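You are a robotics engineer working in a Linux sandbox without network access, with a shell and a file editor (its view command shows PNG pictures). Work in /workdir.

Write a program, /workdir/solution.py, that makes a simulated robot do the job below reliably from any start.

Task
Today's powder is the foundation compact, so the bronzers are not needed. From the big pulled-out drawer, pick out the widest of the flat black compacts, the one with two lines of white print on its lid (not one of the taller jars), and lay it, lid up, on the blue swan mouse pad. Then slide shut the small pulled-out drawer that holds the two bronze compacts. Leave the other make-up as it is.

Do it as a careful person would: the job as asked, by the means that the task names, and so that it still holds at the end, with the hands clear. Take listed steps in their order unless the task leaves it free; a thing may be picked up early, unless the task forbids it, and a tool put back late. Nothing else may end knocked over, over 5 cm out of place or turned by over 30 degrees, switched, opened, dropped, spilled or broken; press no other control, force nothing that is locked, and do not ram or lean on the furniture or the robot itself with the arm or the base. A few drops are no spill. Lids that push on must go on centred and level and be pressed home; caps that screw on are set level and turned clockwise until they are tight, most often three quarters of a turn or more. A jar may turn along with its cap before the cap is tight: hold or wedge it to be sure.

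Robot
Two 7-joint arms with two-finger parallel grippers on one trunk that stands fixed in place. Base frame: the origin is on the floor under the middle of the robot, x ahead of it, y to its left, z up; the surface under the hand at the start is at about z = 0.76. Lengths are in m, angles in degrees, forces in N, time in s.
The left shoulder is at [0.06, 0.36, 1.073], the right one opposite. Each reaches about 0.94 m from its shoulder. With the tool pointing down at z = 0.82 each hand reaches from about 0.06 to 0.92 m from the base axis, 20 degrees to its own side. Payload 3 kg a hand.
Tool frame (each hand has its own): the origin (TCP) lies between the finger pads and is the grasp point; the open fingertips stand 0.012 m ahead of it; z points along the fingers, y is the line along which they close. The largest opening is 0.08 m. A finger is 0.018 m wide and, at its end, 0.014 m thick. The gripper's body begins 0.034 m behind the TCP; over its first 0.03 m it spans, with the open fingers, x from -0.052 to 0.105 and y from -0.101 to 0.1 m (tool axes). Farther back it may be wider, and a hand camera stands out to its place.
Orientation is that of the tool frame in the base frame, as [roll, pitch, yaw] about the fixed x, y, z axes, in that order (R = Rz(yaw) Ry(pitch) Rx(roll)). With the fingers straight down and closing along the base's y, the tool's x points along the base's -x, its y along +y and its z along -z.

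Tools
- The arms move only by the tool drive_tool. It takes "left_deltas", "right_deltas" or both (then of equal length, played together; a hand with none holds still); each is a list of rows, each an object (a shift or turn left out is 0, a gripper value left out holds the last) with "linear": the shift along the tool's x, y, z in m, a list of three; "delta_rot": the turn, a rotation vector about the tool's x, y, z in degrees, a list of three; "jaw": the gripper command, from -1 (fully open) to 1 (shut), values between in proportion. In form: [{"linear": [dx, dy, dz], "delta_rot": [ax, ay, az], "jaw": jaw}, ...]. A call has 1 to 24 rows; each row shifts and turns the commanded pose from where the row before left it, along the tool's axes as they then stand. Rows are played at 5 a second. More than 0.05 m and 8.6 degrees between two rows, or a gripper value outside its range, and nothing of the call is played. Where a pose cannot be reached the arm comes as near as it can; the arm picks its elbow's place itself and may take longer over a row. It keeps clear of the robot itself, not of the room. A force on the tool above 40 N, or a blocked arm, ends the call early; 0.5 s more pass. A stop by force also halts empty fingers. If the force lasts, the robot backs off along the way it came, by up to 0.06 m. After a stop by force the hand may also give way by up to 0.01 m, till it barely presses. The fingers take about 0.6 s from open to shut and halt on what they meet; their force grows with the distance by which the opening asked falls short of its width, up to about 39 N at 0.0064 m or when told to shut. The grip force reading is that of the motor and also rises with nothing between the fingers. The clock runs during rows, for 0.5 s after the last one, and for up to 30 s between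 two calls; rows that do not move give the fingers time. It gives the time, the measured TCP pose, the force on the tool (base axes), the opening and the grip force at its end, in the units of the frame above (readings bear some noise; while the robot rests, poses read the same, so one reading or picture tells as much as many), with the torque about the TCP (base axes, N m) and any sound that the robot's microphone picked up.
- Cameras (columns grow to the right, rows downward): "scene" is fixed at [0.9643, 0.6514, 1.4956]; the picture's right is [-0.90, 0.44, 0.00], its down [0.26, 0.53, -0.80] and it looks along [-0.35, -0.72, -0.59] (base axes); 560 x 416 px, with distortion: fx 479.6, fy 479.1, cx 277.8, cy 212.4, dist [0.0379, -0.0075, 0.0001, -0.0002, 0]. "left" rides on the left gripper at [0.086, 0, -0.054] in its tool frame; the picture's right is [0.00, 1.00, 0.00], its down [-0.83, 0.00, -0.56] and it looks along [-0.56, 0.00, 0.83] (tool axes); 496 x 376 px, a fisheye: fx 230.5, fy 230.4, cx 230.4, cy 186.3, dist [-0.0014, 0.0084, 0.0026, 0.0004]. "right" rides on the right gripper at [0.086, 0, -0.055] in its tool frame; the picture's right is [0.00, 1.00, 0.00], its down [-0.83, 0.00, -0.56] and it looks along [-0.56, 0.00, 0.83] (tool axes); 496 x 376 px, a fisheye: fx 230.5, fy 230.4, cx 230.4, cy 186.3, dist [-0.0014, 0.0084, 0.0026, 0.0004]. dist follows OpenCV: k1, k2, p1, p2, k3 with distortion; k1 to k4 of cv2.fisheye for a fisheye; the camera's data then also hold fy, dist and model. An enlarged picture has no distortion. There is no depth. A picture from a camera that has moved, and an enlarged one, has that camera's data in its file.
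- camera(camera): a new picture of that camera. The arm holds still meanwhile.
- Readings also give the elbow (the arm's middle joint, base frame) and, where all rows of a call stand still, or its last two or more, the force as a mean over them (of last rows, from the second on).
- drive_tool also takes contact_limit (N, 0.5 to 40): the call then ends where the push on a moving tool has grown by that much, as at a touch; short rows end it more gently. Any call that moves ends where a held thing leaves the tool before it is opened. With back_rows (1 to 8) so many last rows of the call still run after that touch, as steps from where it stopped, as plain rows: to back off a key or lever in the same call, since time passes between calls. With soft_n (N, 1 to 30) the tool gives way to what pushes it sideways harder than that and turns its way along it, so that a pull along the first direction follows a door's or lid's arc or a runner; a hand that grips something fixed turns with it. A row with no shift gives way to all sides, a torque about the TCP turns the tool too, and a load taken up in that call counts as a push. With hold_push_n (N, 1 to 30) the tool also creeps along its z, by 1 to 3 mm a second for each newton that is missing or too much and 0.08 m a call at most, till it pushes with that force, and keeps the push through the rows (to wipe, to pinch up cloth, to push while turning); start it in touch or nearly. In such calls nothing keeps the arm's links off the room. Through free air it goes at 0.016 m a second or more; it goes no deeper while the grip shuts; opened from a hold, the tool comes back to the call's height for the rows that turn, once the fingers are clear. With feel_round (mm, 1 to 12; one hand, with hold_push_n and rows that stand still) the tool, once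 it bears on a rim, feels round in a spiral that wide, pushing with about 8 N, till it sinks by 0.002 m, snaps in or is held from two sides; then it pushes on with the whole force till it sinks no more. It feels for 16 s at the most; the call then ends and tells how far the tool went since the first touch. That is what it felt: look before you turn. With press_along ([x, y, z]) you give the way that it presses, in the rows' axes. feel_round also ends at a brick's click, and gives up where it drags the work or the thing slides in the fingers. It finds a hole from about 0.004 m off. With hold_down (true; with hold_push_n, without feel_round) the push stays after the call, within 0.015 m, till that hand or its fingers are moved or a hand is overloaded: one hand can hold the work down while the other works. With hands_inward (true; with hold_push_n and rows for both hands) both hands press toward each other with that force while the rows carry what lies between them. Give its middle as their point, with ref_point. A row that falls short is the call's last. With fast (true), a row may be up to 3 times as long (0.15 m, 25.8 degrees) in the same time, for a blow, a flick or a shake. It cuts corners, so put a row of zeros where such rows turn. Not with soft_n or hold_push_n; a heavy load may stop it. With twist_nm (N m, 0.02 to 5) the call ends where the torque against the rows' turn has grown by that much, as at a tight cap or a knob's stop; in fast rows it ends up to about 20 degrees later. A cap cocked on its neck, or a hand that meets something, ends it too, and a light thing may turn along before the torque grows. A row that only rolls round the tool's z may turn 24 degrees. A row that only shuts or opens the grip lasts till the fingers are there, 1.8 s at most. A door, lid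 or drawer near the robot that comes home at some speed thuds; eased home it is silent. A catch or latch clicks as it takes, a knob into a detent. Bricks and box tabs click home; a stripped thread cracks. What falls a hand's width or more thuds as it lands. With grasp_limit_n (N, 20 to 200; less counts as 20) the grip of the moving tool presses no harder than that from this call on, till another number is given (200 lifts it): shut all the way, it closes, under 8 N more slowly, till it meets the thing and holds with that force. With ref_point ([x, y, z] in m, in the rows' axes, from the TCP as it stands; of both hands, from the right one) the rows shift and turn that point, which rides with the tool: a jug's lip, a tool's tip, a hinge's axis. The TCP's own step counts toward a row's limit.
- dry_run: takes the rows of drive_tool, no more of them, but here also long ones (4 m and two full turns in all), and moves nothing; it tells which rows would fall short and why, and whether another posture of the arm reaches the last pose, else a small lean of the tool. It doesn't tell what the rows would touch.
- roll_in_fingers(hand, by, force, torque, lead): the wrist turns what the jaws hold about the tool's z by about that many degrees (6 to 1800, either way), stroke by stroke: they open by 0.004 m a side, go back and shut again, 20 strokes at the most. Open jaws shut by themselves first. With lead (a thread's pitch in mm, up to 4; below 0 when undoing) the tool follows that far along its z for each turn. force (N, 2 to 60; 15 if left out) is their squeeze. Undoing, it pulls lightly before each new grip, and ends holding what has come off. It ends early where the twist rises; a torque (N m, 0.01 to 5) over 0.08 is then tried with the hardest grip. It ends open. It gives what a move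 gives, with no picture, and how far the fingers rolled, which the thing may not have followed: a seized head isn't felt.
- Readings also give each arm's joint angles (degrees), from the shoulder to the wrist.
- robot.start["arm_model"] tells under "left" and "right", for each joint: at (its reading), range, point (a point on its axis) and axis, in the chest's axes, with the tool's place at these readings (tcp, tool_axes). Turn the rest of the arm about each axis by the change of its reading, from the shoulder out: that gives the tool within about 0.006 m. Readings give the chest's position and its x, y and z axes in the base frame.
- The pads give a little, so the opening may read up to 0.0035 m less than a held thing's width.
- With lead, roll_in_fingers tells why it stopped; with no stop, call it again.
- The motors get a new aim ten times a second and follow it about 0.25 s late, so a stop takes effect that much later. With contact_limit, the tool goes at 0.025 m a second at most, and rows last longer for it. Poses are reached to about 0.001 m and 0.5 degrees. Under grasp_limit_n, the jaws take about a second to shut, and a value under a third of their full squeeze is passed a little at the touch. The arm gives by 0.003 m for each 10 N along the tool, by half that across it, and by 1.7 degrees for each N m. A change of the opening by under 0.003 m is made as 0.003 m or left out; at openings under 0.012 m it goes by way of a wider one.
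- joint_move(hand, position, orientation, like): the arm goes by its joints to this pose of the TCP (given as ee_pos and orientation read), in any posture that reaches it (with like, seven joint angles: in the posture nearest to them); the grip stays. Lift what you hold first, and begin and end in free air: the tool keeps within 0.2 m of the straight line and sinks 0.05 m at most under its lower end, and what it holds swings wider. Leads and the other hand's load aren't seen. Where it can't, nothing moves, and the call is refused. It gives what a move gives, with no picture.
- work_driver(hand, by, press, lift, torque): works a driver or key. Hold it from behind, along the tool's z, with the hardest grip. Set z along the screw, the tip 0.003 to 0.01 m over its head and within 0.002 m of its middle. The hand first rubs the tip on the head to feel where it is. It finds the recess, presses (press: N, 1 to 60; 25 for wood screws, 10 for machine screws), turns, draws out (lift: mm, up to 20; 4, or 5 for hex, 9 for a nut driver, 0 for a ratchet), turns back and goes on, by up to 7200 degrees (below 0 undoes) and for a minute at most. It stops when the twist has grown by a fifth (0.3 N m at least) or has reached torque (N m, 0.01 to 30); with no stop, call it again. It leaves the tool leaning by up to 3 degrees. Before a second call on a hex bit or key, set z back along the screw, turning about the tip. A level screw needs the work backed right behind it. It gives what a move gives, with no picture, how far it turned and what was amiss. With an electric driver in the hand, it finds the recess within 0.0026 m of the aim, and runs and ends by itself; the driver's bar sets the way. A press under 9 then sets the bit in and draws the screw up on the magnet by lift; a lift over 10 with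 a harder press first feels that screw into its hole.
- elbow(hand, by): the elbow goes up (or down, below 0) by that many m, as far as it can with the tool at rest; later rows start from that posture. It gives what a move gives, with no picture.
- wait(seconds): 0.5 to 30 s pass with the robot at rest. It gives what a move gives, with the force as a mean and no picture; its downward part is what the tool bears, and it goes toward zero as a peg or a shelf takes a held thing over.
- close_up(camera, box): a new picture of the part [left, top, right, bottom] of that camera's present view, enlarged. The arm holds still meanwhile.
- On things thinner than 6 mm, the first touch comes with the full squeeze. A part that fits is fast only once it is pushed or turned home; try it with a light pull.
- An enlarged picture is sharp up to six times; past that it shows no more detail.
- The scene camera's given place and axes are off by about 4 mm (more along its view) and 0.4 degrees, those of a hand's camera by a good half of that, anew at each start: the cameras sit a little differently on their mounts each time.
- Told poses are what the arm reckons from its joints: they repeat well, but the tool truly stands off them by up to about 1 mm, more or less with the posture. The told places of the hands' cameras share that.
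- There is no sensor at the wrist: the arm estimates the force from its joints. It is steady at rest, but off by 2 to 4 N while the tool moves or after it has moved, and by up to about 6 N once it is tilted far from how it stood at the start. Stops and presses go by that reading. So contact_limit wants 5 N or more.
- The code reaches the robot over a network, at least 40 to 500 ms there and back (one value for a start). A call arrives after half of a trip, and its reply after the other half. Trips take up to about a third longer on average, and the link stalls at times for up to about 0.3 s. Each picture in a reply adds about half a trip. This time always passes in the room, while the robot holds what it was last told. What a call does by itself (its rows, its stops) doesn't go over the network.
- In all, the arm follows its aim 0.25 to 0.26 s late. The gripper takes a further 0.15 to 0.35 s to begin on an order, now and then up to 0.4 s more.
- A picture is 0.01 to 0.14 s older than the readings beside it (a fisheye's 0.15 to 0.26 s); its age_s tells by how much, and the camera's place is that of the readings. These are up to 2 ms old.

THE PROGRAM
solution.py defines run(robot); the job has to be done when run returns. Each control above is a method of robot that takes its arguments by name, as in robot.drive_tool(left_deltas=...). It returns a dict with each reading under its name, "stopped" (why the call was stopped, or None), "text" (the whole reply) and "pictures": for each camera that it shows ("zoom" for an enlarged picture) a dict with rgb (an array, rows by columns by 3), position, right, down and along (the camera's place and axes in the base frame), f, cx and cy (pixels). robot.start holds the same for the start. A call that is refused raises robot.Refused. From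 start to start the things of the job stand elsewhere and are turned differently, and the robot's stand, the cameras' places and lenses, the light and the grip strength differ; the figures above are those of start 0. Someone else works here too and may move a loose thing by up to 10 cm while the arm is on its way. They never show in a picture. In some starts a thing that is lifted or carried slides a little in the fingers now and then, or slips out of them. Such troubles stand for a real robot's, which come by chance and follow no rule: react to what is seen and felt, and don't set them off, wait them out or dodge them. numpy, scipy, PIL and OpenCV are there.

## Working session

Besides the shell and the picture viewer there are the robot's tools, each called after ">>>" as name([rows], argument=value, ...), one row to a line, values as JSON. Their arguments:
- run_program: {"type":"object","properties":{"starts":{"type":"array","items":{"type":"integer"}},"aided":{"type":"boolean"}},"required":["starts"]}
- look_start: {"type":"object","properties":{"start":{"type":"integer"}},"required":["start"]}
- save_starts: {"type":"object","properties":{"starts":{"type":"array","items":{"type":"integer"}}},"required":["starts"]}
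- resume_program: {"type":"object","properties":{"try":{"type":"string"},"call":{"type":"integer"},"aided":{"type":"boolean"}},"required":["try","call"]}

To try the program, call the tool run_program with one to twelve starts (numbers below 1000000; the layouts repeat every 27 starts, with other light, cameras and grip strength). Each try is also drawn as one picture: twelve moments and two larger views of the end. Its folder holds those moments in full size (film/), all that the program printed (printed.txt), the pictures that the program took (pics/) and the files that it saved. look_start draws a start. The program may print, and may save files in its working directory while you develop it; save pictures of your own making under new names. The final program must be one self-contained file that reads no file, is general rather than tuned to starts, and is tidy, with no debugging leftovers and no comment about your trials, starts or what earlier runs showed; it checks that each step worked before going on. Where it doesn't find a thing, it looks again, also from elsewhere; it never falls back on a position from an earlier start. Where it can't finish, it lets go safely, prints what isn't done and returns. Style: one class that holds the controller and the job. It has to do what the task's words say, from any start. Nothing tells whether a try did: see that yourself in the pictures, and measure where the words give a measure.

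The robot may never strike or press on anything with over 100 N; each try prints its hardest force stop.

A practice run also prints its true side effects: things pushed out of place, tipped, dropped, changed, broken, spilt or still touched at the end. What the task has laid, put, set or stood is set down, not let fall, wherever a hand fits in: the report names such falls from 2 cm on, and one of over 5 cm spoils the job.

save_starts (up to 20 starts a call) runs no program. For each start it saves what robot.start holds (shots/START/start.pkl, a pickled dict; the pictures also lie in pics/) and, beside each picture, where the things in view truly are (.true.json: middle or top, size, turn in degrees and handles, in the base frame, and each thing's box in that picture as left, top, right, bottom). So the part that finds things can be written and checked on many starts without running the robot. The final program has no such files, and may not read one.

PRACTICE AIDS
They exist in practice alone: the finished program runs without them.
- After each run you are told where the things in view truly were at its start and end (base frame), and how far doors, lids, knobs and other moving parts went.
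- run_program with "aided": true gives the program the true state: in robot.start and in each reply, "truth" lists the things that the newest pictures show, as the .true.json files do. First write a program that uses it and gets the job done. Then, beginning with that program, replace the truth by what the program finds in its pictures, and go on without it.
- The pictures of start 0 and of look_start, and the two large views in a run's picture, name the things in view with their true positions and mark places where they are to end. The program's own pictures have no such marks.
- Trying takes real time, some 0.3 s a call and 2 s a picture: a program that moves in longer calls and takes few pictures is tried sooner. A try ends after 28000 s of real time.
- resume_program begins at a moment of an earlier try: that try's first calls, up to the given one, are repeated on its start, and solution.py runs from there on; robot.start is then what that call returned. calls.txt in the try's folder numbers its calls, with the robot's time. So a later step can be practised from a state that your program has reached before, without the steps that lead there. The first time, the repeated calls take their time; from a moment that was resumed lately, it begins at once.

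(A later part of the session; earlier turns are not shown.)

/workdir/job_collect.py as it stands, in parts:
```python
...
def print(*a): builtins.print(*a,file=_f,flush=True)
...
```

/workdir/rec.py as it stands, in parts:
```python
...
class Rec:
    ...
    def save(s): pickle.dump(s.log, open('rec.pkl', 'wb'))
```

```bash
cd /workdir && sed -n 471,910p solution.py
```

```text
        yield np.zeros(5), room(start)[0]
        for heading in np.radians(np.arange(0, 360, 10)):
            for length in np.arange(spacing, 0.061, spacing):
                shift = length * np.array([np.cos(heading), np.sin(heading), 0, 0, 0])
                free = room(start + shift)
                if (free < least).any() or self.spare_reach(hand, start + shift) < 0:
                    break
                yield shift, free[0]

    def way_clear(self, hand, held, radius, tops):
        """The pose, a short level shift away, from which the compact rises free of its neighbours."""
        shifts = self.free_shifts(hand, held, radius, tops, self.OPEN_HAND, 0.004)
        return held + max(shifts, key=lambda s: min(s[1], 0.02) - 0.1 * np.linalg.norm(s[0]))[0]

    def way_out(self, hand, start, lid, tops):
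        """The level shift after which the hand has the most room to grasp the compact."""
        def merit(shift):
            room = self.plan_grasp(hand, lid["top"] + shift[:3], tops, self.grasp_yaws(hand, lid, False)[::3])[1]
            return min(room, 0.008) - 0.02 * np.linalg.norm(shift)

        shifts = sorted(self.free_shifts(hand, start, lid["radius"], tops, self.SHUT_HAND, 0.012),
                        key=lambda s: -s[1])
        return max((shift for shift, _ in shifts[:16]), key=merit)

    @staticmethod
    def off_line(points, start, end):
        """Level distances of points from a stretch of straight line."""
        line, away = end[:2] - start[:2], points[:, :2] - start[:2]
        share = np.clip(away @ line / (line @ line + 1e-12), 0, 1)
        return np.linalg.norm(away - share[:, None] * line, axis=1)

    def route(self, start, goal, radius, tops):
        """Poses from start to goal that clear the obstacles and otherwise keep the compact low."""
        corners, tall = [start, goal], tops[:, 2] > self.TABLE + 0.06
        if np.sum(self.off_line(tops[tall], start, goal) < radius) > 15:
            lanes = [[start, start + [-0.04, side, 0, 0, 0], start + [-0.19, side, 0, 0, 0]]
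                     for side in np.arange(-0.06, 0.061, 0.002)]
            corners[:1] = min(lanes, key=lambda lane: sum(
                np.maximum(radius + 0.008 - self.off_line(tops[~tall], a, b), 0).sum()
                for a, b in zip(lane, lane[1:])))
        path = [start]
        for a, b in zip(corners, corners[1:]):
            count = max(np.linalg.norm(b[:2] - a[:2]) / 0.012, abs(b[3] - a[3]) / 4, 1)
            path += list(np.linspace(a, b, int(np.ceil(count)) + 1)[1:])
        path, height = np.array(path), goal[2]
        for pose in path[::-1]:
            distance = np.linalg.norm(tops[:, :2] - pose[:2], axis=1)
            needed = np.where(distance < radius + 0.035, tops[:, 2] + 0.032, tops[:, 2] - 0.012)
            pose[2] = height = max(height, -self.clearance(-needed[distance < 0.135]))
        for before, pose in zip(path, path[1:]):
            pose[2] = max(pose[2], before[2] - 0.012)
        return path

    # --------------------------------------------------- bronzers and knobs

    def bronzers(self, views):
        """The middle of the biggest bronze mass that the views agree on, or None."""
        grid = np.moveaxis(np.mgrid[0.5:1.15:0.01, -0.6:0.6:0.01, 0.8:1.15:0.01], 0, -1)
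        votes = []
        for view in views:
            colours = view["rgb"] + 5.0
            lit = colours[colours.max(2) > np.percentile(colours.max(2), 50)]
            red, green, blue = np.moveaxis(colours / np.median(lit, 0), -1, 0)
            bronze = (red > 1.25 * green) & (green > 1.1 * blue) & (red > 1.55 * blue) & (red > 0.3)
            pixels = self.project(view, grid)
            votes.append(ndimage.map_coordinates(1.0 * bronze, [pixels[..., 1], pixels[..., 0]], order=1))
        mass = ndimage.gaussian_filter(np.prod(votes, 0), (3, 3, 1))
        return grid[np.unravel_index(mass.argmax(), mass.shape)] if mass.max() > 0.1 else None

    def ovals(self, view):
        """Ray and apparent width of each dark grey oval in a close-up."""
        colours = self.blur(view["rgb"].astype(np.float32), 1.0)
        colours /= np.percentile(colours, 70, axis=(0, 1))
        found = []
        for level in np.arange(0.85, 0.25, -0.04):
            dark = cv2.morphologyEx(np.uint8(colours.max(2) < level), cv2.MORPH_OPEN, np.ones((5, 5)))
            for outline in cv2.findContours(dark, cv2.RETR_LIST, cv2.CHAIN_APPROX_NONE)[0]:
                if not 50 < len(outline) < 400:
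                    continue
                inside = cv2.fillConvexPoly(np.zeros_like(dark), cv2.convexHull(outline), 1)
                if cv2.contourArea(outline) < 0.78 * inside.sum():
                    continue
                outline = cv2.findContours(inside, cv2.RETR_EXTERNAL, cv2.CHAIN_APPROX_NONE)[0][0]
                middle, (short, long), angle = cv2.fitEllipse(outline)
                spin = Rotation.from_euler("z", angle, degrees=True).as_matrix()[:2, :2]
                off = np.linalg.norm((outline[:, 0] - middle) @ spin / [short / 2, long / 2], axis=1).std()
                tint = np.median(colours[inside > 0], 0)
                if off < 0.06 and 1.2 < long / short < 4 and abs(angle - 90) < 35 and tint.max() < 1.3 * tint.min():
                    ends = self.rays(view, middle + np.outer([-0.5, 0.5], long * spin[:, 1]))
                    found.append((self.rays(view, middle), np.linalg.norm(ends[1] - ends[0]), off))
        ovals = []
        for ray, width, _ in sorted(found, key=lambda oval: oval[2]):
            if all(np.linalg.norm(ray - other) > 0.4 * width for other, _ in ovals):
                ovals.append((ray, width))
        return ovals

    def knobs(self, views):
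        """The places of the drawer knobs that two close-ups both show."""
        origins, knobs = [view["position"] for view in views], []
        for pair in itertools.product(*(self.ovals(view) for view in views)):
            point, miss = self.meet(origins, [ray for ray, _ in pair])
            widths = [width * (point - origin) @ ray for origin, (ray, width) in zip(origins, pair)]
            if miss < 0.0025 and 0.022 < min(widths) and max(widths) < min(0.055, 1.25 * min(widths)):
                knobs.append(point)
        return np.reshape(knobs, (-1, 3))

    # -------------------------------------------------------------- looking

    def rise(self, hand):
        """Draw the hand back along its fingers, then up to where it can travel freely."""
        pose = self.pose(hand)
        if pose[2] < self.TRAVEL_HEIGHT - 0.02:
            back = self.backed(pose, 0.04)
            self.move(hand, back, step=0.01)
            self.move(hand, [*back[:2], self.TRAVEL_HEIGHT, back[3], 0])

    def backed(self, pose, distance):
        return pose - distance * np.array([*self.rotation(*pose[3:])[:, 2], 0, 0])

    def park(self, hand):
        if np.linalg.norm(self.pose(hand)[:3] - self.PARK[hand][:3]) > 0.02:
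            self.rise(hand)
            self.move(hand, self.PARK[hand])

    def take_turn(self, hand):
        """Get the other hand out of the way and this one up in free air, its upper arm untwisted."""
        self.park("right" if hand == "left" else "left")
        self.rise(hand)
        if abs(self.state[hand + "_joint angles"][2]) > 35:
            x, y, _, yaw, _ = self.pose(hand)
            self.move(hand, [min(x, 0.55), y, 1.25, yaw, 0])
            with contextlib.suppress(self.robot.Refused):
                self.state = self.robot.joint_move(
                    hand=hand, position=[0.55, 0.28 * self.MIRROR[hand], 1.25], orientation=[180, 0, 180],
                    like=list(self.robot.start[hand + "_joint angles"]))
            self.aim[hand] = self.measured(hand)

    def nearer_hand(self, point):
        return "left" if point[1] > -0.06 else "right"

    def place_camera(self, hand, eye, yaw, lean):
        self.move(hand, [*(eye - self.rotation(yaw, lean) @ self.mount[hand]["position"]), yaw, lean], jaw=-1)

    def look_down(self, hand, place, offset, height):
        """A close-up of the table round the place from nearly straight above it."""
        far = np.linalg.norm(place[:2] - self.SHOULDER[hand][:2]) > 0.52
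        eye = np.array([*(place[:2] + offset), height])
        self.place_camera(hand, eye, self.heading(hand, place, -160 * far), -17)
        return self.close_up(hand, np.array([*place[:2], self.TABLE + 0.02]), 0.19)

    def all_cameras(self):
        self.rest(0.5)
        return [self.picture(camera) for camera in ("left", "right", "scene")]

    def survey(self, ahead, aside):
        """Pictures of the whole table with both hands high above it."""
        for hand, side in (("left", aside), ("right", aside - 0.6)):
            self.rise(hand)
            self.move(hand, [ahead, side, 1.22, 0, 0], jaw=-1)
        return self.all_cameras()

    def find_pad(self, views):
        """Update the pad's outline, looking from other places if these views show too little of it."""
        for stand in (None, *self.SURVEY_STANDS):
            outline = self.pad_outline(self.survey(*stand) if stand else views)
            if outline is not None and np.linalg.norm(outline[1:3] - outline[:2], axis=1).min() > 0.14:
                self.pad = outline
                return
        raise RuntimeError("the blue mouse pad is nowhere to be seen")

    def measure_compact(self, place):
        """The widest flat black compact round the place, measured from three sides, or None."""
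        for _ in range(3):
            hand = self.nearer_hand(place)
            self.take_turn(hand)
            views = [self.look_down(hand, place, 0.05 * np.array([np.cos(a), np.sin(a)]), 1.15)
                     for a in np.radians([75, -45, 195])]
            lids = [lid for lid in self.black_lids(self.aligned(views))
                    if lid["radius"] > self.LEAST_RADIUS and lid["top"][2] < self.TABLE + 0.043]
            if not lids:
                return None
            lid = dict(max(lids, key=lambda lid: lid["radius"]), hand=hand)
            if np.linalg.norm(lid["top"][:2] - place[:2]) < 0.045:
                break
            place = lid["top"]
        return lid

    def find_compact(self, place, views):
        """Look where the compact should be, then at every black thing on the table."""
        lid = None if place is None else self.measure_compact(place)
        for stand in self.SURVEY_STANDS:
            if lid:
                break
            for heap in self.dark_places(views or self.survey(*stand)):
                hand = self.nearer_hand(heap)
                self.take_turn(hand)
                discs = self.dark_discs([self.look_down(hand, heap, [-0.05, 0], 1.27)], heap, self.TABLE + 0.025)
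                for middle, radius in sorted(discs, key=lambda disc: -disc[1])[:2]:
                    if not lid and radius > self.LEAST_RADIUS:
                        lid = self.measure_compact(middle)
                if lid:
                    break
            views = None
        if not lid:
            raise RuntimeError("the wide black compact is nowhere to be seen")
        return lid

    # ---------------------------------------------------------- the compact

    def holds(self, hand):
        return self.state[hand + "_opening"] > 0.06 and self.state[hand + "_grip_force"] > 8

    def pick(self, hand, lid, grasp):
        """Straddle the compact and grip it. False if it has moved or the hand is in the way."""
        hover = self.backed(grasp, 0.075)
        self.move(hand, [*hover[:2], self.TRAVEL_HEIGHT, *hover[3:]], hover, jaw=-1)
        shift = self.lid_shift(lid, self.close_up(hand, lid["top"], 0.055))
        if shift is None:
            return False
        grasp = grasp + [*shift, 0, 0, 0]
        if self.move(hand, self.backed(grasp, 0.022), step=0.005, contact_limit=7):
            return False
        self.rest()
        grasp[:2] += (self.aim[hand][0] - self.measured(hand)[0])[:2]
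        self.move(hand, self.backed(grasp, 0.022))
        if self.move(hand, grasp, step=0.003, contact_limit=7):
            if self.measured(hand)[0][2] > grasp[2] + 0.005:
                return False
            self.move(hand, self.backed(self.pose(hand), 0.002))
        self.set_jaw(hand, 1)
        if self.holds(hand) and abs(self.state[hand + "_opening"] - 2 * lid["radius"]) < 0.006:
            return True
        self.set_jaw(hand, -1)
        return False

    def landing(self, hand, held, radius, tops):
        """Where to set the compact down: on the pad's middle, or short of it for the other hand to go on."""
        middle, options = self.pad.mean(0), []
        for turn in np.arange(-90, 91, 10):
            pose = np.array([*middle, self.TABLE + 0.019, held[3] + turn, held[4]])
            pose = self.within_reach(hand, pose)
            if -190 < self.winding(hand, pose) < 100:
                room = min(self.clearance(self.hand_gaps(pose, tops, self.OPEN_HAND)), 0.015)
                options.append((np.linalg.norm(pose[:2] - middle) - 5 * room + 0.0001 * abs(turn), pose))
        pose = min(options, key=lambda option: option[0])[1]
        on_pad = self.depth_inside(self.pad, pose) > radius + 0.015
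        while not on_pad and self.depth_inside(self.pad, pose) > -radius - 0.01:
            pose[:2] += 0.01 * (held[:2] - middle) / np.linalg.norm(held[:2] - middle)
        return pose, on_pad

    def carry(self, hand, lid, tops):
        """Bring the gripped compact over its landing place, checking on arrival that the pad is still there."""
        radius, held = lid["radius"], self.pose(hand) + [0, 0, 0.003, 0, 0]
        self.move(hand, held, self.way_clear(hand, held, radius, tops), step=0.006)
        for _ in range(5):
            if not self.holds(hand):
                return
            goal, on_pad = self.landing(hand, self.pose(hand), radius, tops)
            if self.move(hand, *self.route(self.pose(hand), goal + [0, 0, 0.028, 0, 0], radius, tops), step=0.018):
                continue
            outline = self.pad_outline(self.all_cameras())
            if not on_pad or outline is None or self.depth_inside(outline, goal) > radius + 0.015:
                return
            self.pad = outline

    def set_down(self, hand):
        """Lower the hand until what it holds rests on something, and let go. False if it was lost before."""
        touched = None
        while self.holds(hand):
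            pose = self.pose(hand)
            stopped = self.move(hand, [*pose[:2], self.TABLE + 0.008, *pose[3:]], step=0.003, contact_limit=5)
            height = self.measured(hand)[0][2]
            if not stopped or height < self.TABLE + 0.024 or (touched and touched - height < 0.002):
                break
            touched = height
            self.move(hand, self.pose(hand) + [0, 0, 0.003, 0, 0])
        laid = self.holds(hand)
        self.set_jaw(hand, -1)
        return laid

    def drag(self, hand, lid, tops, press):
        """Draw the compact out to where there is more room, with the shut fingertips pressed on it by press
        metres: lightly, or the drawer would slide along."""
        def room(pose):
            return min(self.clearance(self.hand_gaps(pose, tops, self.SHUT_HAND)), self.spare_reach(hand, pose), 0.01)

        poses = [self.backed(np.array([*lid["top"], self.heading(hand, lid["top"], wind), lean]), 0.012)
                 for lean in (0, 10, -10, 20, -20) for wind in np.arange(-180, 91, 10)]
        start = max(poses, key=room)
        if room(start) < 0:
            raise RuntimeError("there is no room for the hand at the compact")
        shift = self.way_out(hand, start, lid, tops)
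        self.move(hand, [*start[:2], self.TRAVEL_HEIGHT, *start[3:]], start + [0, 0, 0.06, 0, 0], jaw=1)
        if self.move(hand, start + [0, 0, 0.008, 0, 0], step=0.005, contact_limit=7):
            return
        self.move(hand, start - [0, 0, 0.006, 0, 0], step=0.002, contact_limit=6)
        if abs(self.measured(hand)[0][2] - start[2]) < 0.004:
            pressed = self.pose(hand) - [0, 0, press, 0, 0]
            self.move(hand, pressed, pressed + shift, step=0.004, contact_limit=8)

    def turn_over(self, hand, radius):
        """Turn the gripped compact over on the pad in two quarter turns, standing it on its edge between."""
        x, y, _, yaw, _ = self.pose(hand)
        self.set_jaw(hand, -1)
        self.move(hand, [x, y, self.PAD_TOP + 0.0175, yaw, -48])
        self.set_jaw(hand, 1)
        self.move(hand, *([x, y, self.PAD_TOP + radius + 0.015, yaw, lean] for lean in (-48, 40)), step=0.01)
        if not self.set_down(hand):
            return
        x, y = np.array([x, y]) + 0.0075 * self.rotation(yaw, 90)[:2, 2]
        middles = [np.array([x, y, self.PAD_TOP + radius, yaw, lean]) for lean in np.linspace(40, -48, 20)]
        self.move(hand, *(self.backed(middle, 0.012) for middle in middles))
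        self.move(hand, self.backed(middles[-1], 0.005), step=0.003, contact_limit=5)
        self.set_jaw(hand, 1)
        if self.holds(hand):
            self.move(hand, *([x, y, self.PAD_TOP + radius + 0.015, yaw, lean] for lean in (-48, 34)), step=0.01)

    def lay_compact(self):
        views = self.survey(*self.SURVEY_STANDS[0])
        self.find_pad(views)
        place, laid, failed, press = None, False, [], 0.0006
        for _ in range(20):
            lid = self.find_compact(place, views)
            hand, place, views = lid["hand"], lid["top"], None
            if self.depth_inside(self.pad, place) > -0.15:
                self.find_pad(self.all_cameras())
            on_pad = self.depth_inside(self.pad, place) > lid["radius"] + 0.008
            if laid and on_pad and lid["lid up"]:
                return
            tops, turning = self.obstacles(lid), on_pad and not lid["lid up"]
            grasp, room = self.plan_grasp(hand, place, tops, self.grasp_yaws(hand, lid, turning), failed)
            if room < 0.002:
                self.drag(hand, lid, tops, press)
                press += 0.0004
            elif self.pick(hand, lid, grasp):
                if turning:
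                    self.turn_over(hand, lid["radius"])
                else:
                    self.carry(hand, lid, tops)
                laid = self.set_down(hand)
                place = self.pose(hand)[:3]
            else:
                failed.append(grasp)
        raise RuntimeError("the compact did not stay on the pad")

    # ----------------------------------------------------------- the drawer

    def find_bronzers(self, hand):
        for ahead, sides in ((0.52, (-0.3, 0.0)), (0.58, (-0.15, 0.12)), (0.58, (-0.5, -0.25))):
            views = []
            for side in sides:
                self.move(hand, [ahead, side, 1.33, 0, 20], jaw=-1)
                self.rest(0.5)
                views.append(self.picture(hand))
            bronze = self.bronzers(views)
            if bronze is not None:
                return bronze
        raise RuntimeError("the bronze compacts are nowhere to be seen")

    def find_knob(self, hand, guess):
        """The foremost knob near the guess, and where it would stand in line with the shut drawers' knobs."""
        for back, up, spread in ((0.24, 0.18, 0.05), (0.27, 0.14, 0.07), (0.22, 0.22, 0.04), (0.3, 0.2, 0.09)):
            views = []
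            for side in (-spread, spread):
                self.place_camera(hand, guess + [-back, side, up], 0, 20)
                views.append(self.close_up(hand, guess + [0.05, 0, 0], 0.13))
            knobs = self.knobs(views)
            near = knobs[(np.abs(knobs - guess) < [0.1, 0.06, 0.035]).all(1)]
            if len(near):
                knob = near[np.linalg.norm((near - guess) * [0.3, 1, 2], axis=1).argmin()]
                away = knobs - knob
                others = knobs[(np.abs(away[:, 1]) < 0.012 + 0.2 * np.abs(away[:, 0])) & (away[:, 0] > -0.02)
                               & (np.abs(away[:, 2]) > 0.03) & (np.abs(away[:, 2]) < 0.08)]
                if len(others):
                    return knob, np.array([*np.median(others[:, :2], 0), knob[2]])
        raise RuntimeError("the knob of the bronzers' drawer is not to be made out")

    def push_knob(self, hand, knob, home, extra):
        """Push the knob gently home with the shut fingertips; the unit is light, so go no farther."""
        line = home - knob if home[0] - knob[0] > 0.05 else np.array([1.0, 0, 0])
        line = line / np.linalg.norm(line)
        yaw = np.degrees(np.arctan2(line[1], line[0]))
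        tip = 0.015 * line + [0, 0, 0.002]
        stances = [[*(home - tip + extra * line), yaw + turn, lean]
                   for turn in np.arange(-14, 15, 2) for lean in np.arange(54, 80, 3)]
        end = np.array(max(stances, key=lambda pose: 1000 * min(self.spare_reach(hand, pose), 0)
                           - 0.1 * abs(pose[3] - yaw) - 0.02 * pose[4]))
        before = np.array([*(knob - tip - 0.03 * line), *end[3:]])
        self.move(hand, before - [*(0.05 * line), 0, 0], jaw=1)
        self.move(hand, before, step=0.015)
        if not self.move(hand, end - [*(0.012 * line), 0, 0], step=0.005, contact_limit=8):
            self.move(hand, end, step=0.002, contact_limit=8)
        self.move(hand, self.pose(hand) - [*(0.08 * line), 0, 0], step=0.02)

    def shut_drawer(self):
        hand, extra = "right", 0.005
        self.take_turn(hand)
        knob, home = self.find_knob(hand, self.find_bronzers(hand) - [0.12, 0, -0.005])
        for _ in range(4):
            self.push_knob(hand, knob, home, extra)
            knob, home = self.find_knob(hand, home - [0.03, 0, 0])
            if home[0] - knob[0] < 0.0013:
                return
            extra += 0.002
        if home[0] - knob[0] > 0.004:
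            raise RuntimeError("the drawer does not go all the way in")

    # -------------------------------------------------------------- the job

    def clear_hands(self):
        for hand in self.SHOULDER:
            if self.holds(hand):
                self.set_down(hand)
            self.park(hand)

    def run(self):
        steps = {"lay the compact on the mouse pad": self.lay_compact,
                 "shut the bronzers' drawer": self.shut_drawer}
        try:
            for hand in self.SHOULDER:
                self.set_jaw(hand, 1)
                self.calibrate(hand)
            for name in list(steps):
                steps[name]()
                del steps[name]
        except (RuntimeError, ValueError, cv2.error, self.robot.Refused) as trouble:
            print(f"Not done: {'; '.join(steps)} ({trouble}).")
            self.aim = {hand: self.measured(hand) for hand in self.SHOULDER}
        self.clear_hands()


def run(robot):
    MakeUpJob(robot).run()
```

```bash
cd /workdir && cp solution.py final_v3.py && md5sum solution.py && grep -n "truth\|pickle\|open(" solution.py
```

```text
e3cd22e8bac7cd45c578dbc712477483  solution.py
```

>>> run_program(starts=[300,301,302,303,304,305,306,307,308], aided=false)

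```text
start 300: the program ran to its end; ended at 152 s after 87 calls; force stops 0; side effects: none; picture: runs/038_start300/film.png
truly, at the start (base frame, m): large black compact middle [0.768, 0.025, 0.778], turned -88.0 degrees; swan mouse pad top [0.42, -0.12, 0.764], turned -75.0 degrees; upper narrow unit middle drawer middle [0.902, -0.206, 1.008], slid to 0.15 (shut 0.0, open 0.176); kabuki brush middle [0.763, 0.077, 0.801], turned -90.0 degrees; little peach compact lid middle [0.674, 0.097, 0.783], turned to -0.0 degrees (shut 0.0, open 115.0); perfume roller cap middle [0.981, -0.032, 1.009], turned 96.0 degrees; little peach compact middle [0.675, 0.097, 0.776], turned -110.0 degrees; foundation bottle middle [1.013, 0.108, 0.935], turned -92.0 degrees; grey compact lid middle [0.799, 0.105, 0.786], turned to -0.0 degrees (shut 0.0, open 115.0); perfume roller cap middle [0.987, -0.057, 1.009], turned 87.0 degrees; black powder jar lid middle [0.871, 0.094, 0.807], turned -62.0 degrees; grey compact middle [0.798, 0.105, 0.777], turned 60.0 degrees; large black compact lid middle [0.768, 0.025, 0.788], turned to -0.0 degrees (shut 0.0, open 115.0); perfume roller middle [1.015, -0.029, 1.009], turned 96.0 degrees
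truly, at the end (base frame, m): large black compact middle [0.417, -0.121, 0.77], turned -88.0 degrees; swan mouse pad top [0.42, -0.12, 0.764], turned -75.0 degrees; upper narrow unit middle drawer middle [1.055, -0.212, 1.008], slid to 0.0 (shut 0.0, open 0.176)
truly, parts that move: upper narrow unit middle drawer slides from 0 (shut) to 176 (open) mm: 150 at the start, -0 to 150 on the way, 0 at the end; little peach compact lid turns from 0 (shut) to 115 (open) degrees: -0 at the start, -0 to -0 on the way, -0 at the end; grey compact lid turns from 0 (shut) to 115 (open) degrees: -0 at the start, -0 to -0 on the way, -0 at the end; large black compact lid turns from 0 (shut) to 115 (open) degrees: -0 at the start, -0 to -0 on the way, -0 at the end; sunny bronzer compact lid turns from 0 (shut) to 115 (open) degrees: -0 at the start, -0 to -0 on the way, -0 at the end; lilac compact lid turns from 0 (shut) to 115 (open) degrees: -0 at the start, -0 to -0 on the way, -0 at the end; large unit bottom drawer slides from 0 (shut) to 306 (open) mm: 301 at the start, 300.9 to 301 on the way, 300.9 at the end; small black compact lid turns from 0 (shut) to 115 (open) degrees: -0 at the start, -0 to -0 on the way, -0 at the end

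start 301: the program ran to its end; ended at 169 s after 89 calls; force stops 0; side effects: none; picture: runs/038_start301/film.png
truly, at the start (base frame, m): large black compact middle [0.768, 0.025, 0.778], turned -88.0 degrees; swan mouse pad top [0.361, -0.395, 0.764], turned 15.0 degrees; upper narrow unit middle drawer middle [0.902, -0.206, 1.008], slid to 0.15 (shut 0.0, open 0.176); little peach compact lid middle [0.674, 0.097, 0.783], turned to -0.0 degrees (shut 0.0, open 115.0); kabuki brush middle [0.762, 0.077, 0.801], turned -90.0 degrees; little peach compact middle [0.675, 0.097, 0.776], turned -110.0 degrees; lilac compact lid middle [0.674, -0.051, 0.788], turned to -0.0 degrees (shut 0.0, open 115.0); sunny bronzer compact lid middle [0.878, -0.177, 1.011], turned to -0.0 degrees (shut 0.0, open 115.0); sunny bronzer compact middle [0.878, -0.177, 1.001], turned -78.0 degrees; large black compact lid middle [0.768, 0.025, 0.788], turned to -0.0 degrees (shut 0.0, open 115.0); perfume roller cap middle [0.981, -0.032, 1.009], turned 96.0 degrees; lilac compact middle [0.674, -0.051, 0.778], turned -50.0 degrees; grey compact lid middle [0.799, 0.105, 0.786], turned to -0.0 degrees (shut 0.0, open 115.0); large unit bottom drawer middle [0.804, 0.03, 0.789], slid to 0.301 (shut 0.0, open 0.306); perfume roller cap middle [0.987, -0.057, 1.009], turned 87.0 degrees; black powder jar lid middle [0.871, 0.094, 0.807], turned -62.0 degrees
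truly, at the end (base frame, m): large black compact middle [0.347, -0.384, 0.77], turned -88.0 degrees; swan mouse pad top [0.361, -0.395, 0.764], turned 15.0 degrees; upper narrow unit middle drawer middle [1.054, -0.212, 1.008], slid to 0.0 (shut 0.0, open 0.176)
truly, parts that move: upper narrow unit middle drawer slides from 0 (shut) to 176 (open) mm: 150 at the start, -0 to 150 on the way, 0 at the end; little peach compact lid turns from 0 (shut) to 115 (open) degrees: -0 at the start, -0 to -0 on the way, -0 at the end; lilac compact lid turns from 0 (shut) to 115 (open) degrees: -0 at the start, -0 to -0 on the way, -0 at the end; sunny bronzer compact lid turns from 0 (shut) to 115 (open) degrees: -0 at the start, -0 to -0 on the way, -0 at the end; large black compact lid turns from 0 (shut) to 115 (open) degrees: -0 at the start, -0 to 0.1 on the way, -0 at the end; grey compact lid turns from 0 (shut) to 115 (open) degrees: -0 at the start, -0 to -0 on the way, -0 at the end; large unit bottom drawer slides from 0 (shut) to 306 (open) mm: 301 at the start, 300.9 to 301 on the way, 300.9 at the end; small black compact lid turns from 0 (shut) to 115 (open) degrees: -0 at the start, -0 to -0 on the way, -0 at the end

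start 302: the program ran to its end; ended at 219 s after 114 calls; force stops 0; side effects: none; picture: runs/038_start302/film.png
truly, at the start (base frame, m): large black compact middle [0.718, 0.075, 0.778], turned -88.0 degrees; swan mouse pad top [0.311, -0.157, 0.764], turned 106.0 degrees; upper narrow unit middle drawer middle [0.852, -0.156, 1.008], slid to 0.15 (shut 0.0, open 0.176); kabuki brush middle [0.712, 0.127, 0.801], turned -90.0 degrees; little peach compact lid middle [0.624, 0.147, 0.783], turned to -0.0 degrees (shut 0.0, open 115.0); little peach compact middle [0.625, 0.147, 0.776], turned -110.0 degrees; perfume roller cap middle [0.931, 0.018, 1.009], turned 96.0 degrees; grey compact lid middle [0.749, 0.155, 0.786], turned to -0.0 degrees (shut 0.0, open 115.0); large black compact lid middle [0.718, 0.075, 0.788], turned to -0.0 degrees (shut 0.0, open 115.0); perfume roller cap middle [0.937, -0.007, 1.009], turned 87.0 degrees; sunny bronzer compact lid middle [0.828, -0.127, 1.011], turned to -0.0 degrees (shut 0.0, open 115.0); stopwatch middle [0.572, -0.267, 0.769], turned -93.0 degrees; stopwatch lanyard middle [0.524, -0.26, 0.762]; sunny bronzer compact middle [0.828, -0.127, 1.001], turned -78.0 degrees; stopwatch lanyard middle [0.529, -0.252, 0.763]; grey compact middle [0.748, 0.155, 0.777], turned 60.0 degrees
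truly, at the end (base frame, m): large black compact middle [0.312, -0.162, 0.77], turned -102.0 degrees; swan mouse pad top [0.311, -0.157, 0.764], turned 106.0 degrees; upper narrow unit middle drawer middle [1.005, -0.162, 1.008], slid to 0.0 (shut 0.0, open 0.176)
truly, parts that move: upper narrow unit middle drawer slides from 0 (shut) to 176 (open) mm: 150 at the start, -0 to 150 on the way, 0 at the end; little peach compact lid turns from 0 (shut) to 115 (open) degrees: -0 at the start, -0 to -0 on the way, -0 at the end; grey compact lid turns from 0 (shut) to 115 (open) degrees: -0 at the start, -0 to -0 on the way, -0 at the end; large black compact lid turns from 0 (shut) to 115 (open) degrees: -0 at the start, -0 to 0.1 on the way, -0 at the end; sunny bronzer compact lid turns from 0 (shut) to 115 (open) degrees: -0 at the start, -0 to -0 on the way, -0 at the end; amber bronzer compact lid turns from 0 (shut) to 115 (open) degrees: -0 at the start, -0 to -0 on the way, -0 at the end; lilac compact lid turns from 0 (shut) to 115 (open) degrees: -0 at the start, -0 to -0 on the way, -0 at the end; large unit bottom drawer slides from 0 (shut) to 306 (open) mm: 301 at the start, 301 to 301.1 on the way, 301.1 at the end

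start 303: the program ran to its end; ended at 155 s after 85 calls; force stops 0; side effects: none; picture: runs/038_start303/film.png
truly, at the start (base frame, m): large black compact middle [0.718, 0.225, 0.778], turned -88.0 degrees; swan mouse pad top [0.404, 0.151, 0.764], turned 59.0 degrees; upper narrow unit middle drawer middle [0.852, -0.006, 1.008], slid to 0.15 (shut 0.0, open 0.176); sunny bronzer compact lid middle [0.828, 0.023, 1.011], turned to -0.0 degrees (shut 0.0, open 115.0); sunny bronzer compact middle [0.828, 0.023, 1.001], turned -78.0 degrees; amber bronzer compact lid middle [0.888, -0.036, 1.011], turned to -0.0 degrees (shut 0.0, open 115.0); amber bronzer compact middle [0.888, -0.036, 1.001], turned -78.0 degrees; lipstick middle [0.947, -0.047, 1.058], turned -75.0 degrees; lipstick middle [0.954, 0.009, 1.058], turned -101.0 degrees; lipstick cap middle [0.963, -0.043, 1.058], turned -75.0 degrees; lipstick middle [0.95, 0.042, 1.058], turned -95.0 degrees; stopwatch middle [0.572, -0.117, 0.769], turned -94.0 degrees; nail polish cap middle [0.937, -0.193, 0.961], turned -67.0 degrees; nail polish cap middle [0.931, -0.232, 0.961], turned -73.0 degrees; whistle middle [0.539, -0.066, 0.769], turned -100.0 degrees; stopwatch lanyard middle [0.529, -0.102, 0.763]
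truly, at the end (base frame, m): large black compact middle [0.401, 0.153, 0.77], turned -88.0 degrees; swan mouse pad top [0.404, 0.151, 0.764], turned 59.0 degrees; upper narrow unit middle drawer middle [1.005, -0.012, 1.008], slid to 0.0 (shut 0.0, open 0.176)
truly, parts that move: upper narrow unit middle drawer slides from 0 (shut) to 176 (open) mm: 150 at the start, -0 to 150 on the way, 0 at the end; sunny bronzer compact lid turns from 0 (shut) to 115 (open) degrees: -0 at the start, -0 to -0 on the way, -0 at the end; amber bronzer compact lid turns from 0 (shut) to 115 (open) degrees: -0 at the start, -0 to -0 on the way, -0 at the end; little peach compact lid turns from 0 (shut) to 115 (open) degrees: -0 at the start, -0 to -0 on the way, -0 at the end; lilac compact lid turns from 0 (shut) to 115 (open) degrees: -0 at the start, -0 to -0 on the way, -0 at the end; large black compact lid turns from 0 (shut) to 115 (open) degrees: -0 at the start, -0 to -0 on the way, -0 at the end; large unit bottom drawer slides from 0 (shut) to 306 (open) mm: 301 at the start, 300.9 to 301 on the way, 300.9 at the end; grey compact lid turns from 0 (shut) to 115 (open) degrees: -0 at the start, -0 to -0 on the way, -0 at the end

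start 304: the program ran to its end; ended at 185 s after 89 calls; force stops 0; side effects: none; picture: runs/038_start304/film.png
truly, at the start (base frame, m): large black compact middle [0.718, 0.025, 0.778], turned -88.0 degrees; swan mouse pad top [0.372, -0.384, 0.764], turned -10.0 degrees; upper narrow unit middle drawer middle [0.852, -0.206, 1.008], slid to 0.15 (shut 0.0, open 0.176); swan mouse pad middle [0.372, -0.384, 0.762], turned -9.0 degrees; stopwatch lanyard middle [0.524, -0.31, 0.762]; stopwatch middle [0.572, -0.317, 0.769], turned -93.0 degrees; whistle middle [0.539, -0.265, 0.769], turned -100.0 degrees; stopwatch lanyard middle [0.533, -0.239, 0.763]
truly, at the end (base frame, m): large black compact middle [0.368, -0.374, 0.77], turned -88.0 degrees; swan mouse pad top [0.372, -0.384, 0.764], turned -10.0 degrees; upper narrow unit middle drawer middle [1.005, -0.212, 1.008], slid to 0.0 (shut 0.0, open 0.176)
truly, parts that move: upper narrow unit middle drawer slides from 0 (shut) to 176 (open) mm: 150 at the start, -0 to 150 on the way, 0 at the end; sunny bronzer compact lid turns from 0 (shut) to 115 (open) degrees: -0 at the start, -0 to -0 on the way, -0 at the end; little peach compact lid turns from 0 (shut) to 115 (open) degrees: -0 at the start, -0 to -0 on the way, -0 at the end; lilac compact lid turns from 0 (shut) to 115 (open) degrees: -0 at the start, -0 to -0 on the way, -0 at the end; large black compact lid turns from 0 (shut) to 115 (open) degrees: -0 at the start, -0 to -0 on the way, -0 at the end; large unit bottom drawer slides from 0 (shut) to 306 (open) mm: 301 at the start, 300.9 to 301 on the way, 300.9 at the end; grey compact lid turns from 0 (shut) to 115 (open) degrees: -0 at the start,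 -0 to -0 on the way, -0 at the end; small black compact lid turns from 0 (shut) to 115 (open) degrees: -0 at the start, -0 to -0 on the way, -0 at the end

start 305: the program ran to its end; ended at 155 s after 87 calls; force stops 0; side effects: none; picture: runs/038_start305/film.png
truly, at the start (base frame, m): large black compact middle [0.768, 0.025, 0.778], turned -88.0 degrees; swan mouse pad top [0.443, -0.082, 0.764], turned 75.0 degrees; upper narrow unit middle drawer middle [0.902, -0.206, 1.008], slid to 0.15 (shut 0.0, open 0.176); kabuki brush middle [0.762, 0.077, 0.801], turned -90.0 degrees; little peach compact lid middle [0.674, 0.097, 0.783], turned to -0.0 degrees (shut 0.0, open 115.0); little peach compact middle [0.675, 0.097, 0.776], turned -110.0 degrees; grey compact lid middle [0.799, 0.105, 0.786], turned to -0.0 degrees (shut 0.0, open 115.0); perfume roller cap middle [0.981, -0.032, 1.009], turned 96.0 degrees; large black compact lid middle [0.768, 0.025, 0.788], turned to -0.0 degrees (shut 0.0, open 115.0); grey compact middle [0.798, 0.105, 0.777], turned 60.0 degrees; black powder jar lid middle [0.871, 0.094, 0.807], turned -62.0 degrees; large unit bottom drawer middle [0.804, 0.03, 0.789], slid to 0.301 (shut 0.0, open 0.306); foundation bottle middle [1.013, 0.108, 0.935], turned -92.0 degrees; lilac compact lid middle [0.674, -0.051, 0.788], turned to -0.0 degrees (shut 0.0, open 115.0); perfume roller cap middle [0.987, -0.057, 1.009], turned 87.0 degrees; sunny bronzer compact lid middle [0.878, -0.177, 1.011], turned to -0.0 degrees (shut 0.0, open 115.0)
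truly, at the end (base frame, m): large black compact middle [0.441, -0.079, 0.77], turned -89.0 degrees; swan mouse pad top [0.443, -0.082, 0.764], turned 75.0 degrees; upper narrow unit middle drawer middle [1.055, -0.212, 1.008], slid to 0.0 (shut 0.0, open 0.176)
truly, parts that move: upper narrow unit middle drawer slides from 0 (shut) to 176 (open) mm: 150 at the start, -0 to 150 on the way, 0 at the end; little peach compact lid turns from 0 (shut) to 115 (open) degrees: -0 at the start, -0 to -0 on the way, -0 at the end; grey compact lid turns from 0 (shut) to 115 (open) degrees: -0 at the start, -0 to -0 on the way, -0 at the end; large black compact lid turns from 0 (shut) to 115 (open) degrees: -0 at the start, -0 to 0.1 on the way, -0 at the end; large unit bottom drawer slides from 0 (shut) to 306 (open) mm: 301 at the start, 301 to 301 on the way, 301 at the end; lilac compact lid turns from 0 (shut) to 115 (open) degrees: -0 at the start, -0 to -0 on the way, -0 at the end; sunny bronzer compact lid turns from 0 (shut) to 115 (open) degrees: -0 at the start, -0 to -0 on the way, -0 at the end; small black compact lid turns from 0 (shut) to 115 (open) degrees: -0 at the start, -0 to -0 on the way, -0 at the end

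start 306: the program ran to its end; ended at 167 s after 87 calls; force stops 0; side effects: none; picture: runs/038_start306/film.png
truly, at the start (base frame, m): large black compact middle [0.718, 0.025, 0.778], turned -88.0 degrees; swan mouse pad top [0.337, -0.218, 0.764], turned -141.0 degrees; upper narrow unit middle drawer middle [0.852, -0.206, 1.008], slid to 0.15 (shut 0.0, open 0.176); sunny bronzer compact lid middle [0.828, -0.177, 1.011], turned to -0.0 degrees (shut 0.0, open 115.0); perfume roller cap middle [0.931, -0.032, 1.009], turned 96.0 degrees; sunny bronzer compact middle [0.828, -0.177, 1.001], turned -78.0 degrees; perfume roller cap middle [0.937, -0.057, 1.009], turned 87.0 degrees; perfume roller middle [0.965, -0.029, 1.009], turned 96.0 degrees; stopwatch lanyard middle [0.524, -0.31, 0.762]; stopwatch lanyard middle [0.529, -0.302, 0.763]; whistle middle [0.539, -0.266, 0.769], turned -100.0 degrees; stopwatch middle [0.572, -0.317, 0.769], turned -94.0 degrees; kabuki brush middle [0.713, 0.077, 0.801], turned -90.0 degrees; perfume roller middle [0.971, -0.059, 1.009], turned 87.0 degrees; stopwatch lanyard middle [0.533, -0.239, 0.763]; stopwatch lanyard middle [0.537, -0.243, 0.762]
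truly, at the end (base frame, m): large black compact middle [0.327, -0.226, 0.77], turned -88.0 degrees; swan mouse pad top [0.337, -0.218, 0.764], turned -141.0 degrees; upper narrow unit middle drawer middle [1.005, -0.213, 1.008], slid to 0.0 (shut 0.0, open 0.176)
truly, parts that move: upper narrow unit middle drawer slides from 0 (shut) to 176 (open) mm: 150 at the start, -0 to 150 on the way, 0 at the end; sunny bronzer compact lid turns from 0 (shut) to 115 (open) degrees: -0 at the start, -0 to -0 on the way, -0 at the end; little peach compact lid turns from 0 (shut) to 115 (open) degrees: -0 at the start, -0 to -0 on the way, -0 at the end; lilac compact lid turns from 0 (shut) to 115 (open) degrees: -0 at the start, -0 to -0 on the way, -0 at the end; large black compact lid turns from 0 (shut) to 115 (open) degrees: -0 at the start, -0 to -0 on the way, -0 at the end; grey compact lid turns from 0 (shut) to 115 (open) degrees: -0 at the start, -0 to -0 on the way, -0 at the end; large unit bottom drawer slides from 0 (shut) to 306 (open) mm: 301 at the start, 301 to 301 on the way, 301 at the end; small black compact lid turns from 0 (shut) to 115 (open) degrees: -0 at the start, -0 to -0 on the way, -0 at the end

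start 307: the program ran to its end; ended at 140 s after 85 calls; force stops 0; side effects: none; picture: runs/038_start307/film.png
truly, at the start (base frame, m): large black compact middle [0.718, 0.225, 0.778], turned -88.0 degrees; swan mouse pad top [0.34, 0.055, 0.764], turned -173.0 degrees; upper narrow unit middle drawer middle [0.852, -0.006, 1.008], slid to 0.15 (shut 0.0, open 0.176); nail polish cap middle [0.931, -0.232, 0.961], turned -73.0 degrees; nail polish cap middle [0.937, -0.193, 0.961], turned -67.0 degrees; sunny bronzer compact lid middle [0.828, 0.023, 1.011], turned to -0.0 degrees (shut 0.0, open 115.0); nail polish cap middle [0.94, -0.293, 0.961], turned -101.0 degrees; amber bronzer compact lid middle [0.888, -0.036, 1.011], turned to -0.0 degrees (shut 0.0, open 115.0); nail polish cap middle [0.931, -0.341, 0.961], turned -65.0 degrees; sunny bronzer compact middle [0.828, 0.023, 1.001], turned -78.0 degrees; amber bronzer compact middle [0.888, -0.036, 1.001], turned -78.0 degrees; nail polish bottle middle [0.931, -0.232, 0.944], turned -73.0 degrees; nail polish bottle middle [0.937, -0.193, 0.944], turned -67.0 degrees; nail polish bottle middle [0.94, -0.293, 0.944], turned -101.0 degrees; lipstick middle [0.947, -0.047, 1.058], turned -75.0 degrees; nail polish bottle middle [0.931, -0.341, 0.944], turned -65.0 degrees
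truly, at the end (base frame, m): large black compact middle [0.336, 0.055, 0.77], turned -88.0 degrees; swan mouse pad top [0.34, 0.055, 0.764], turned -173.0 degrees; upper narrow unit middle drawer middle [1.005, -0.012, 1.008], slid to 0.0 (shut 0.0, open 0.176)
truly, parts that move: upper narrow unit middle drawer slides from 0 (shut) to 176 (open) mm: 150 at the start, -0 to 150 on the way, 0 at the end; sunny bronzer compact lid turns from 0 (shut) to 115 (open) degrees: -0 at the start, -0 to -0 on the way, -0 at the end; amber bronzer compact lid turns from 0 (shut) to 115 (open) degrees: -0 at the start, -0 to -0 on the way, -0 at the end; lilac compact lid turns from 0 (shut) to 115 (open) degrees: -0 at the start, -0 to -0 on the way, -0 at the end; little peach compact lid turns from 0 (shut) to 115 (open) degrees: -0 at the start, -0 to -0 on the way, -0 at the end; large black compact lid turns from 0 (shut) to 115 (open) degrees: -0 at the start, -0 to -0 on the way, -0 at the end; large unit bottom drawer slides from 0 (shut) to 306 (open) mm: 301 at the start, 300.9 to 301 on the way, 300.9 at the end; grey compact lid turns from 0 (shut) to 115 (open) degrees: -0 at the start, -0 to -0 on the way, -0 at the end

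start 308: the program ran to its end; ended at 158 s after 85 calls; force stops 0; side effects: none; picture: runs/038_start308/film.png
truly, at the start (base frame, m): large black compact middle [0.768, 0.075, 0.778], turned -88.0 degrees; swan mouse pad top [0.341, -0.156, 0.764], turned 84.0 degrees; upper narrow unit middle drawer middle [0.902, -0.156, 1.008], slid to 0.15 (shut 0.0, open 0.176); sunny bronzer compact lid middle [0.878, -0.127, 1.011], turned to -0.0 degrees (shut 0.0, open 115.0); little peach compact lid middle [0.674, 0.147, 0.783], turned to -0.0 degrees (shut 0.0, open 115.0); sunny bronzer compact middle [0.878, -0.127, 1.001], turned -78.0 degrees; little peach compact middle [0.675, 0.147, 0.776], turned -110.0 degrees; kabuki brush middle [0.763, 0.127, 0.801], turned -90.0 degrees
truly, at the end (base frame, m): large black compact middle [0.338, -0.151, 0.77], turned -88.0 degrees; swan mouse pad top [0.341, -0.156, 0.764], turned 84.0 degrees; upper narrow unit middle drawer middle [1.053, -0.162, 1.008], slid to 0.0 (shut 0.0, open 0.176)
truly, parts that move: upper narrow unit middle drawer slides from 0 (shut) to 176 (open) mm: 150 at the start, -0 to 150 on the way, 0 at the end; sunny bronzer compact lid turns from 0 (shut) to 115 (open) degrees: -0 at the start, -0 to -0 on the way, -0 at the end; little peach compact lid turns from 0 (shut) to 115 (open) degrees: -0 at the start, -0 to -0 on the way, -0 at the end; large black compact lid turns from 0 (shut) to 115 (open) degrees: -0 at the start, -0 to -0 on the way, 0 at the end; lilac compact lid turns from 0 (shut) to 115 (open) degrees: -0 at the start, -0 to -0 on the way, -0 at the end; large unit bottom drawer slides from 0 (shut) to 306 (open) mm: 301 at the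 start, 301 to 301.1 on the way, 301.1 at the end; grey compact lid turns from 0 (shut) to 115 (open) degrees: -0 at the start, -0 to -0 on the way, -0 at the end; small black compact lid turns from 0 (shut) to 115 (open) degrees: -0 at the start, -0 to -0 on the way, -0 at the end
```

```bash
cd /workdir && for s in 300 301 302 303 304 305 306 307 308; do echo -n "$s printed: "; cat runs/038_start$s/printed.txt | head -3; echo; done; cut -c1-170 runs/038_start302/calls.txt | sed -n 28,80p; ls runs/038_start302/pics | tr '\n' ' '
```

```text
300 printed: 
301 printed: 
302 printed: 
303 printed: 
304 printed: 
305 printed: 
306 printed: 
307 printed: 
308 printed: 
28 52.3 s drive_tool
29 54.1 s wait
30 54.5 s close_up
31 57.6 s drive_tool
32 59.4 s wait
33 60.4 s drive_tool
34 62.9 s drive_tool
35 64.8 s drive_tool
36 67.0 s drive_tool
37 72.6 s drive_tool
38 78.1 s drive_tool
39 79.7 s drive_tool
40 81.5 s drive_tool
41 83.5 s drive_tool
42 88.7 s drive_tool
43 89.7 s drive_tool
44 92.6 s joint_move
45 95.2 s drive_tool
46 97.0 s wait
47 97.2 s close_up
48 98.8 s drive_tool
49 100.7 s wait
50 100.9 s close_up
51 102.4 s drive_tool
52 104.2 s wait
53 104.5 s close_up
54 113.3 s wait
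55 113.6 s camera
56 114.0 s camera
57 114.4 s camera
58 118.7 s drive_tool
59 120.5 s wait
60 120.8 s close_up
61 123.9 s drive_tool
62 125.7 s wait
63 126.6 s drive_tool
64 129.0 s drive_tool
65 130.9 s drive_tool
66 132.2 s drive_tool
67 134.7 s drive_tool
68 135.9 s wait
69 136.2 s camera
70 136.7 s camera
71 137.2 s camera
72 142.9 s drive_tool
73 145.1 s drive_tool
74 146.6 s drive_tool
75 148.4 s drive_tool
76 150.8 s drive_tool
77 153.3 s drive_tool
78 155.1 s wait
79 155.5 s close_up
80 157.1 s drive_tool
000_left.json 000_left.png 000_right.json 000_right.png 000_scene.json 000_scene.png 003_zoom.json 003_zoom.png 007_zoom.json 007_zoom.png 012_left.json 012_left.png 013_right.json 013_right.png 014_scene.json 014_scene.png 020_zoom.json 020_zoom.png 024_zoom.json 024_zoom.png 028_zoom.json 028_zoom.png 031_zoom.json 031_zoom.png 036_zoom.json 036_zoom.png 060_zoom.json 060_zoom.png 064_zoom.json 064_zoom.png 067_zoom.json 067_zoom.png 070_left.json 070_left.png 071_right.json 071_right.png 072_scene.json 072_scene.png 076_zoom.json 076_zoom.png 087_left.json 087_left.png 088_right.json 088_right.png 089_scene.json 089_scene.png 099_zoom.json 099_zoom.png 102_zoom.json 102_zoom.png 106_zoom.json 106_zoom.png 109_left.json 109_left.png 110_right.json 110_right.png 111_scene.json 111_scene.png 114_right.json 114_right.png 117_right.json 117_right.png 121_zoom.json 121_zoom.png 124_zoom.json 124_zoom.png 135_zoom.json 135_zoom.png 138_zoom.json 138_zoom.png 
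```

View /workdir/runs/038_start302/film.png

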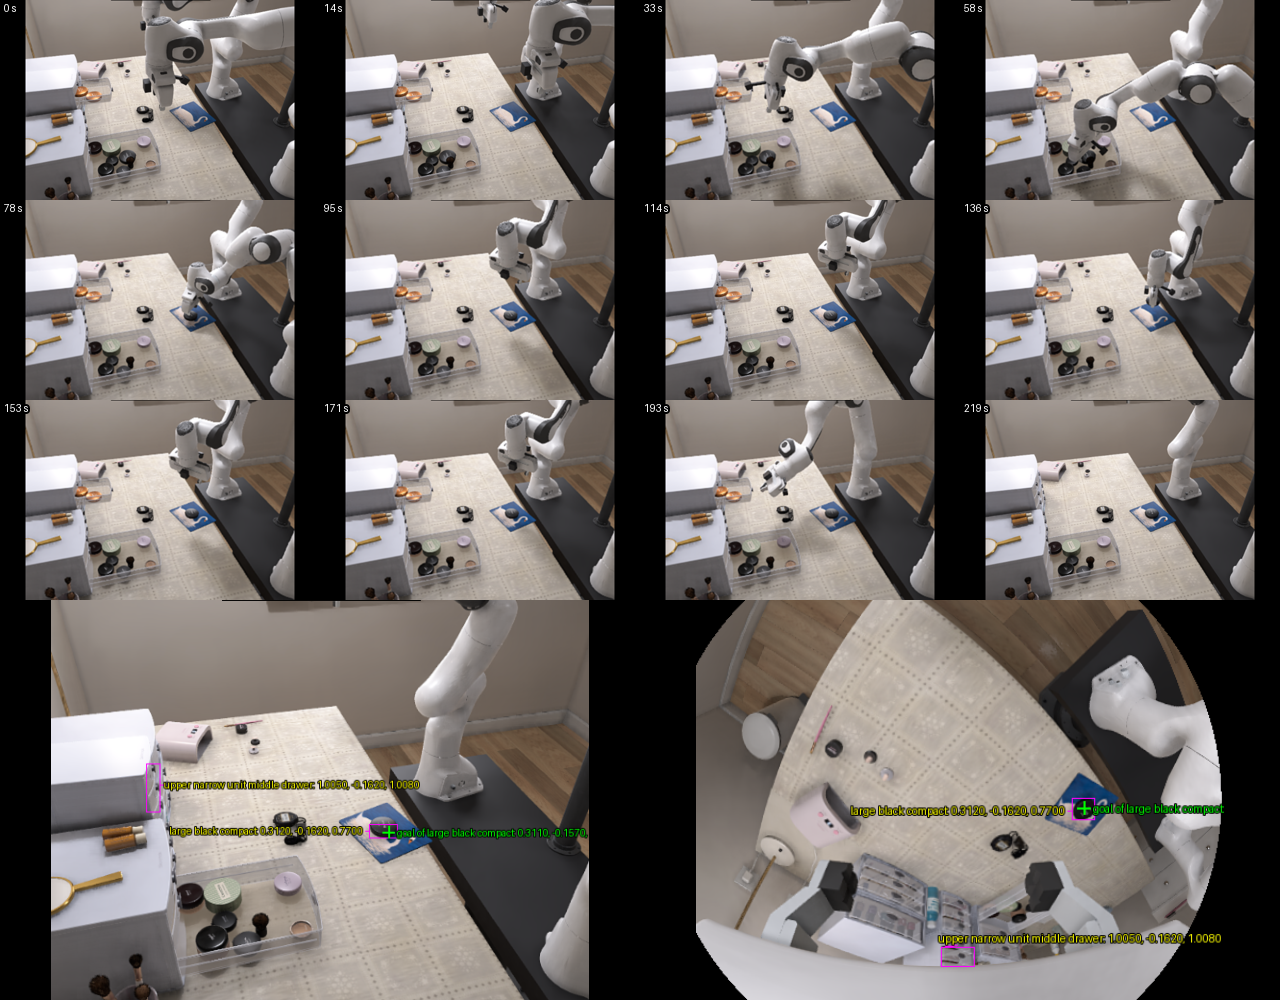

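```bash
cd /workdir && ls runs/038_start302 runs/038_start302/film; python3 - <<'E'
from PIL import Image
import glob
f=sorted(glob.glob('runs/038_start302/film/*.png'))
a=Image.open(f[4]); b=Image.open(f[5]); print(a.size,f[4],f[5])
box=(260,160,460,310)
im=Image.new('RGB',(1200,450))
im.paste(a.crop(box).resize((600,450),Image.LANCZOS),(0,0)); im.paste(b.crop(box).resize((600,450),Image.LANCZOS),(600,0))
im.save('look302.png')
E
```

```text
runs/038_start302:
calls.txt
film
film.png
pics
printed.txt
solution.py

runs/038_start302/film:
00_0s.png
01_14s.png
02_33s.png
03_58s.png
04_78s.png
05_95s.png
06_114s.png
07_136s.png
08_153s.png
09_171s.png
10_193s.png
11_219s.png
(640, 400) runs/038_start302/film/04_78s.png runs/038_start302/film/05_95s.png
```

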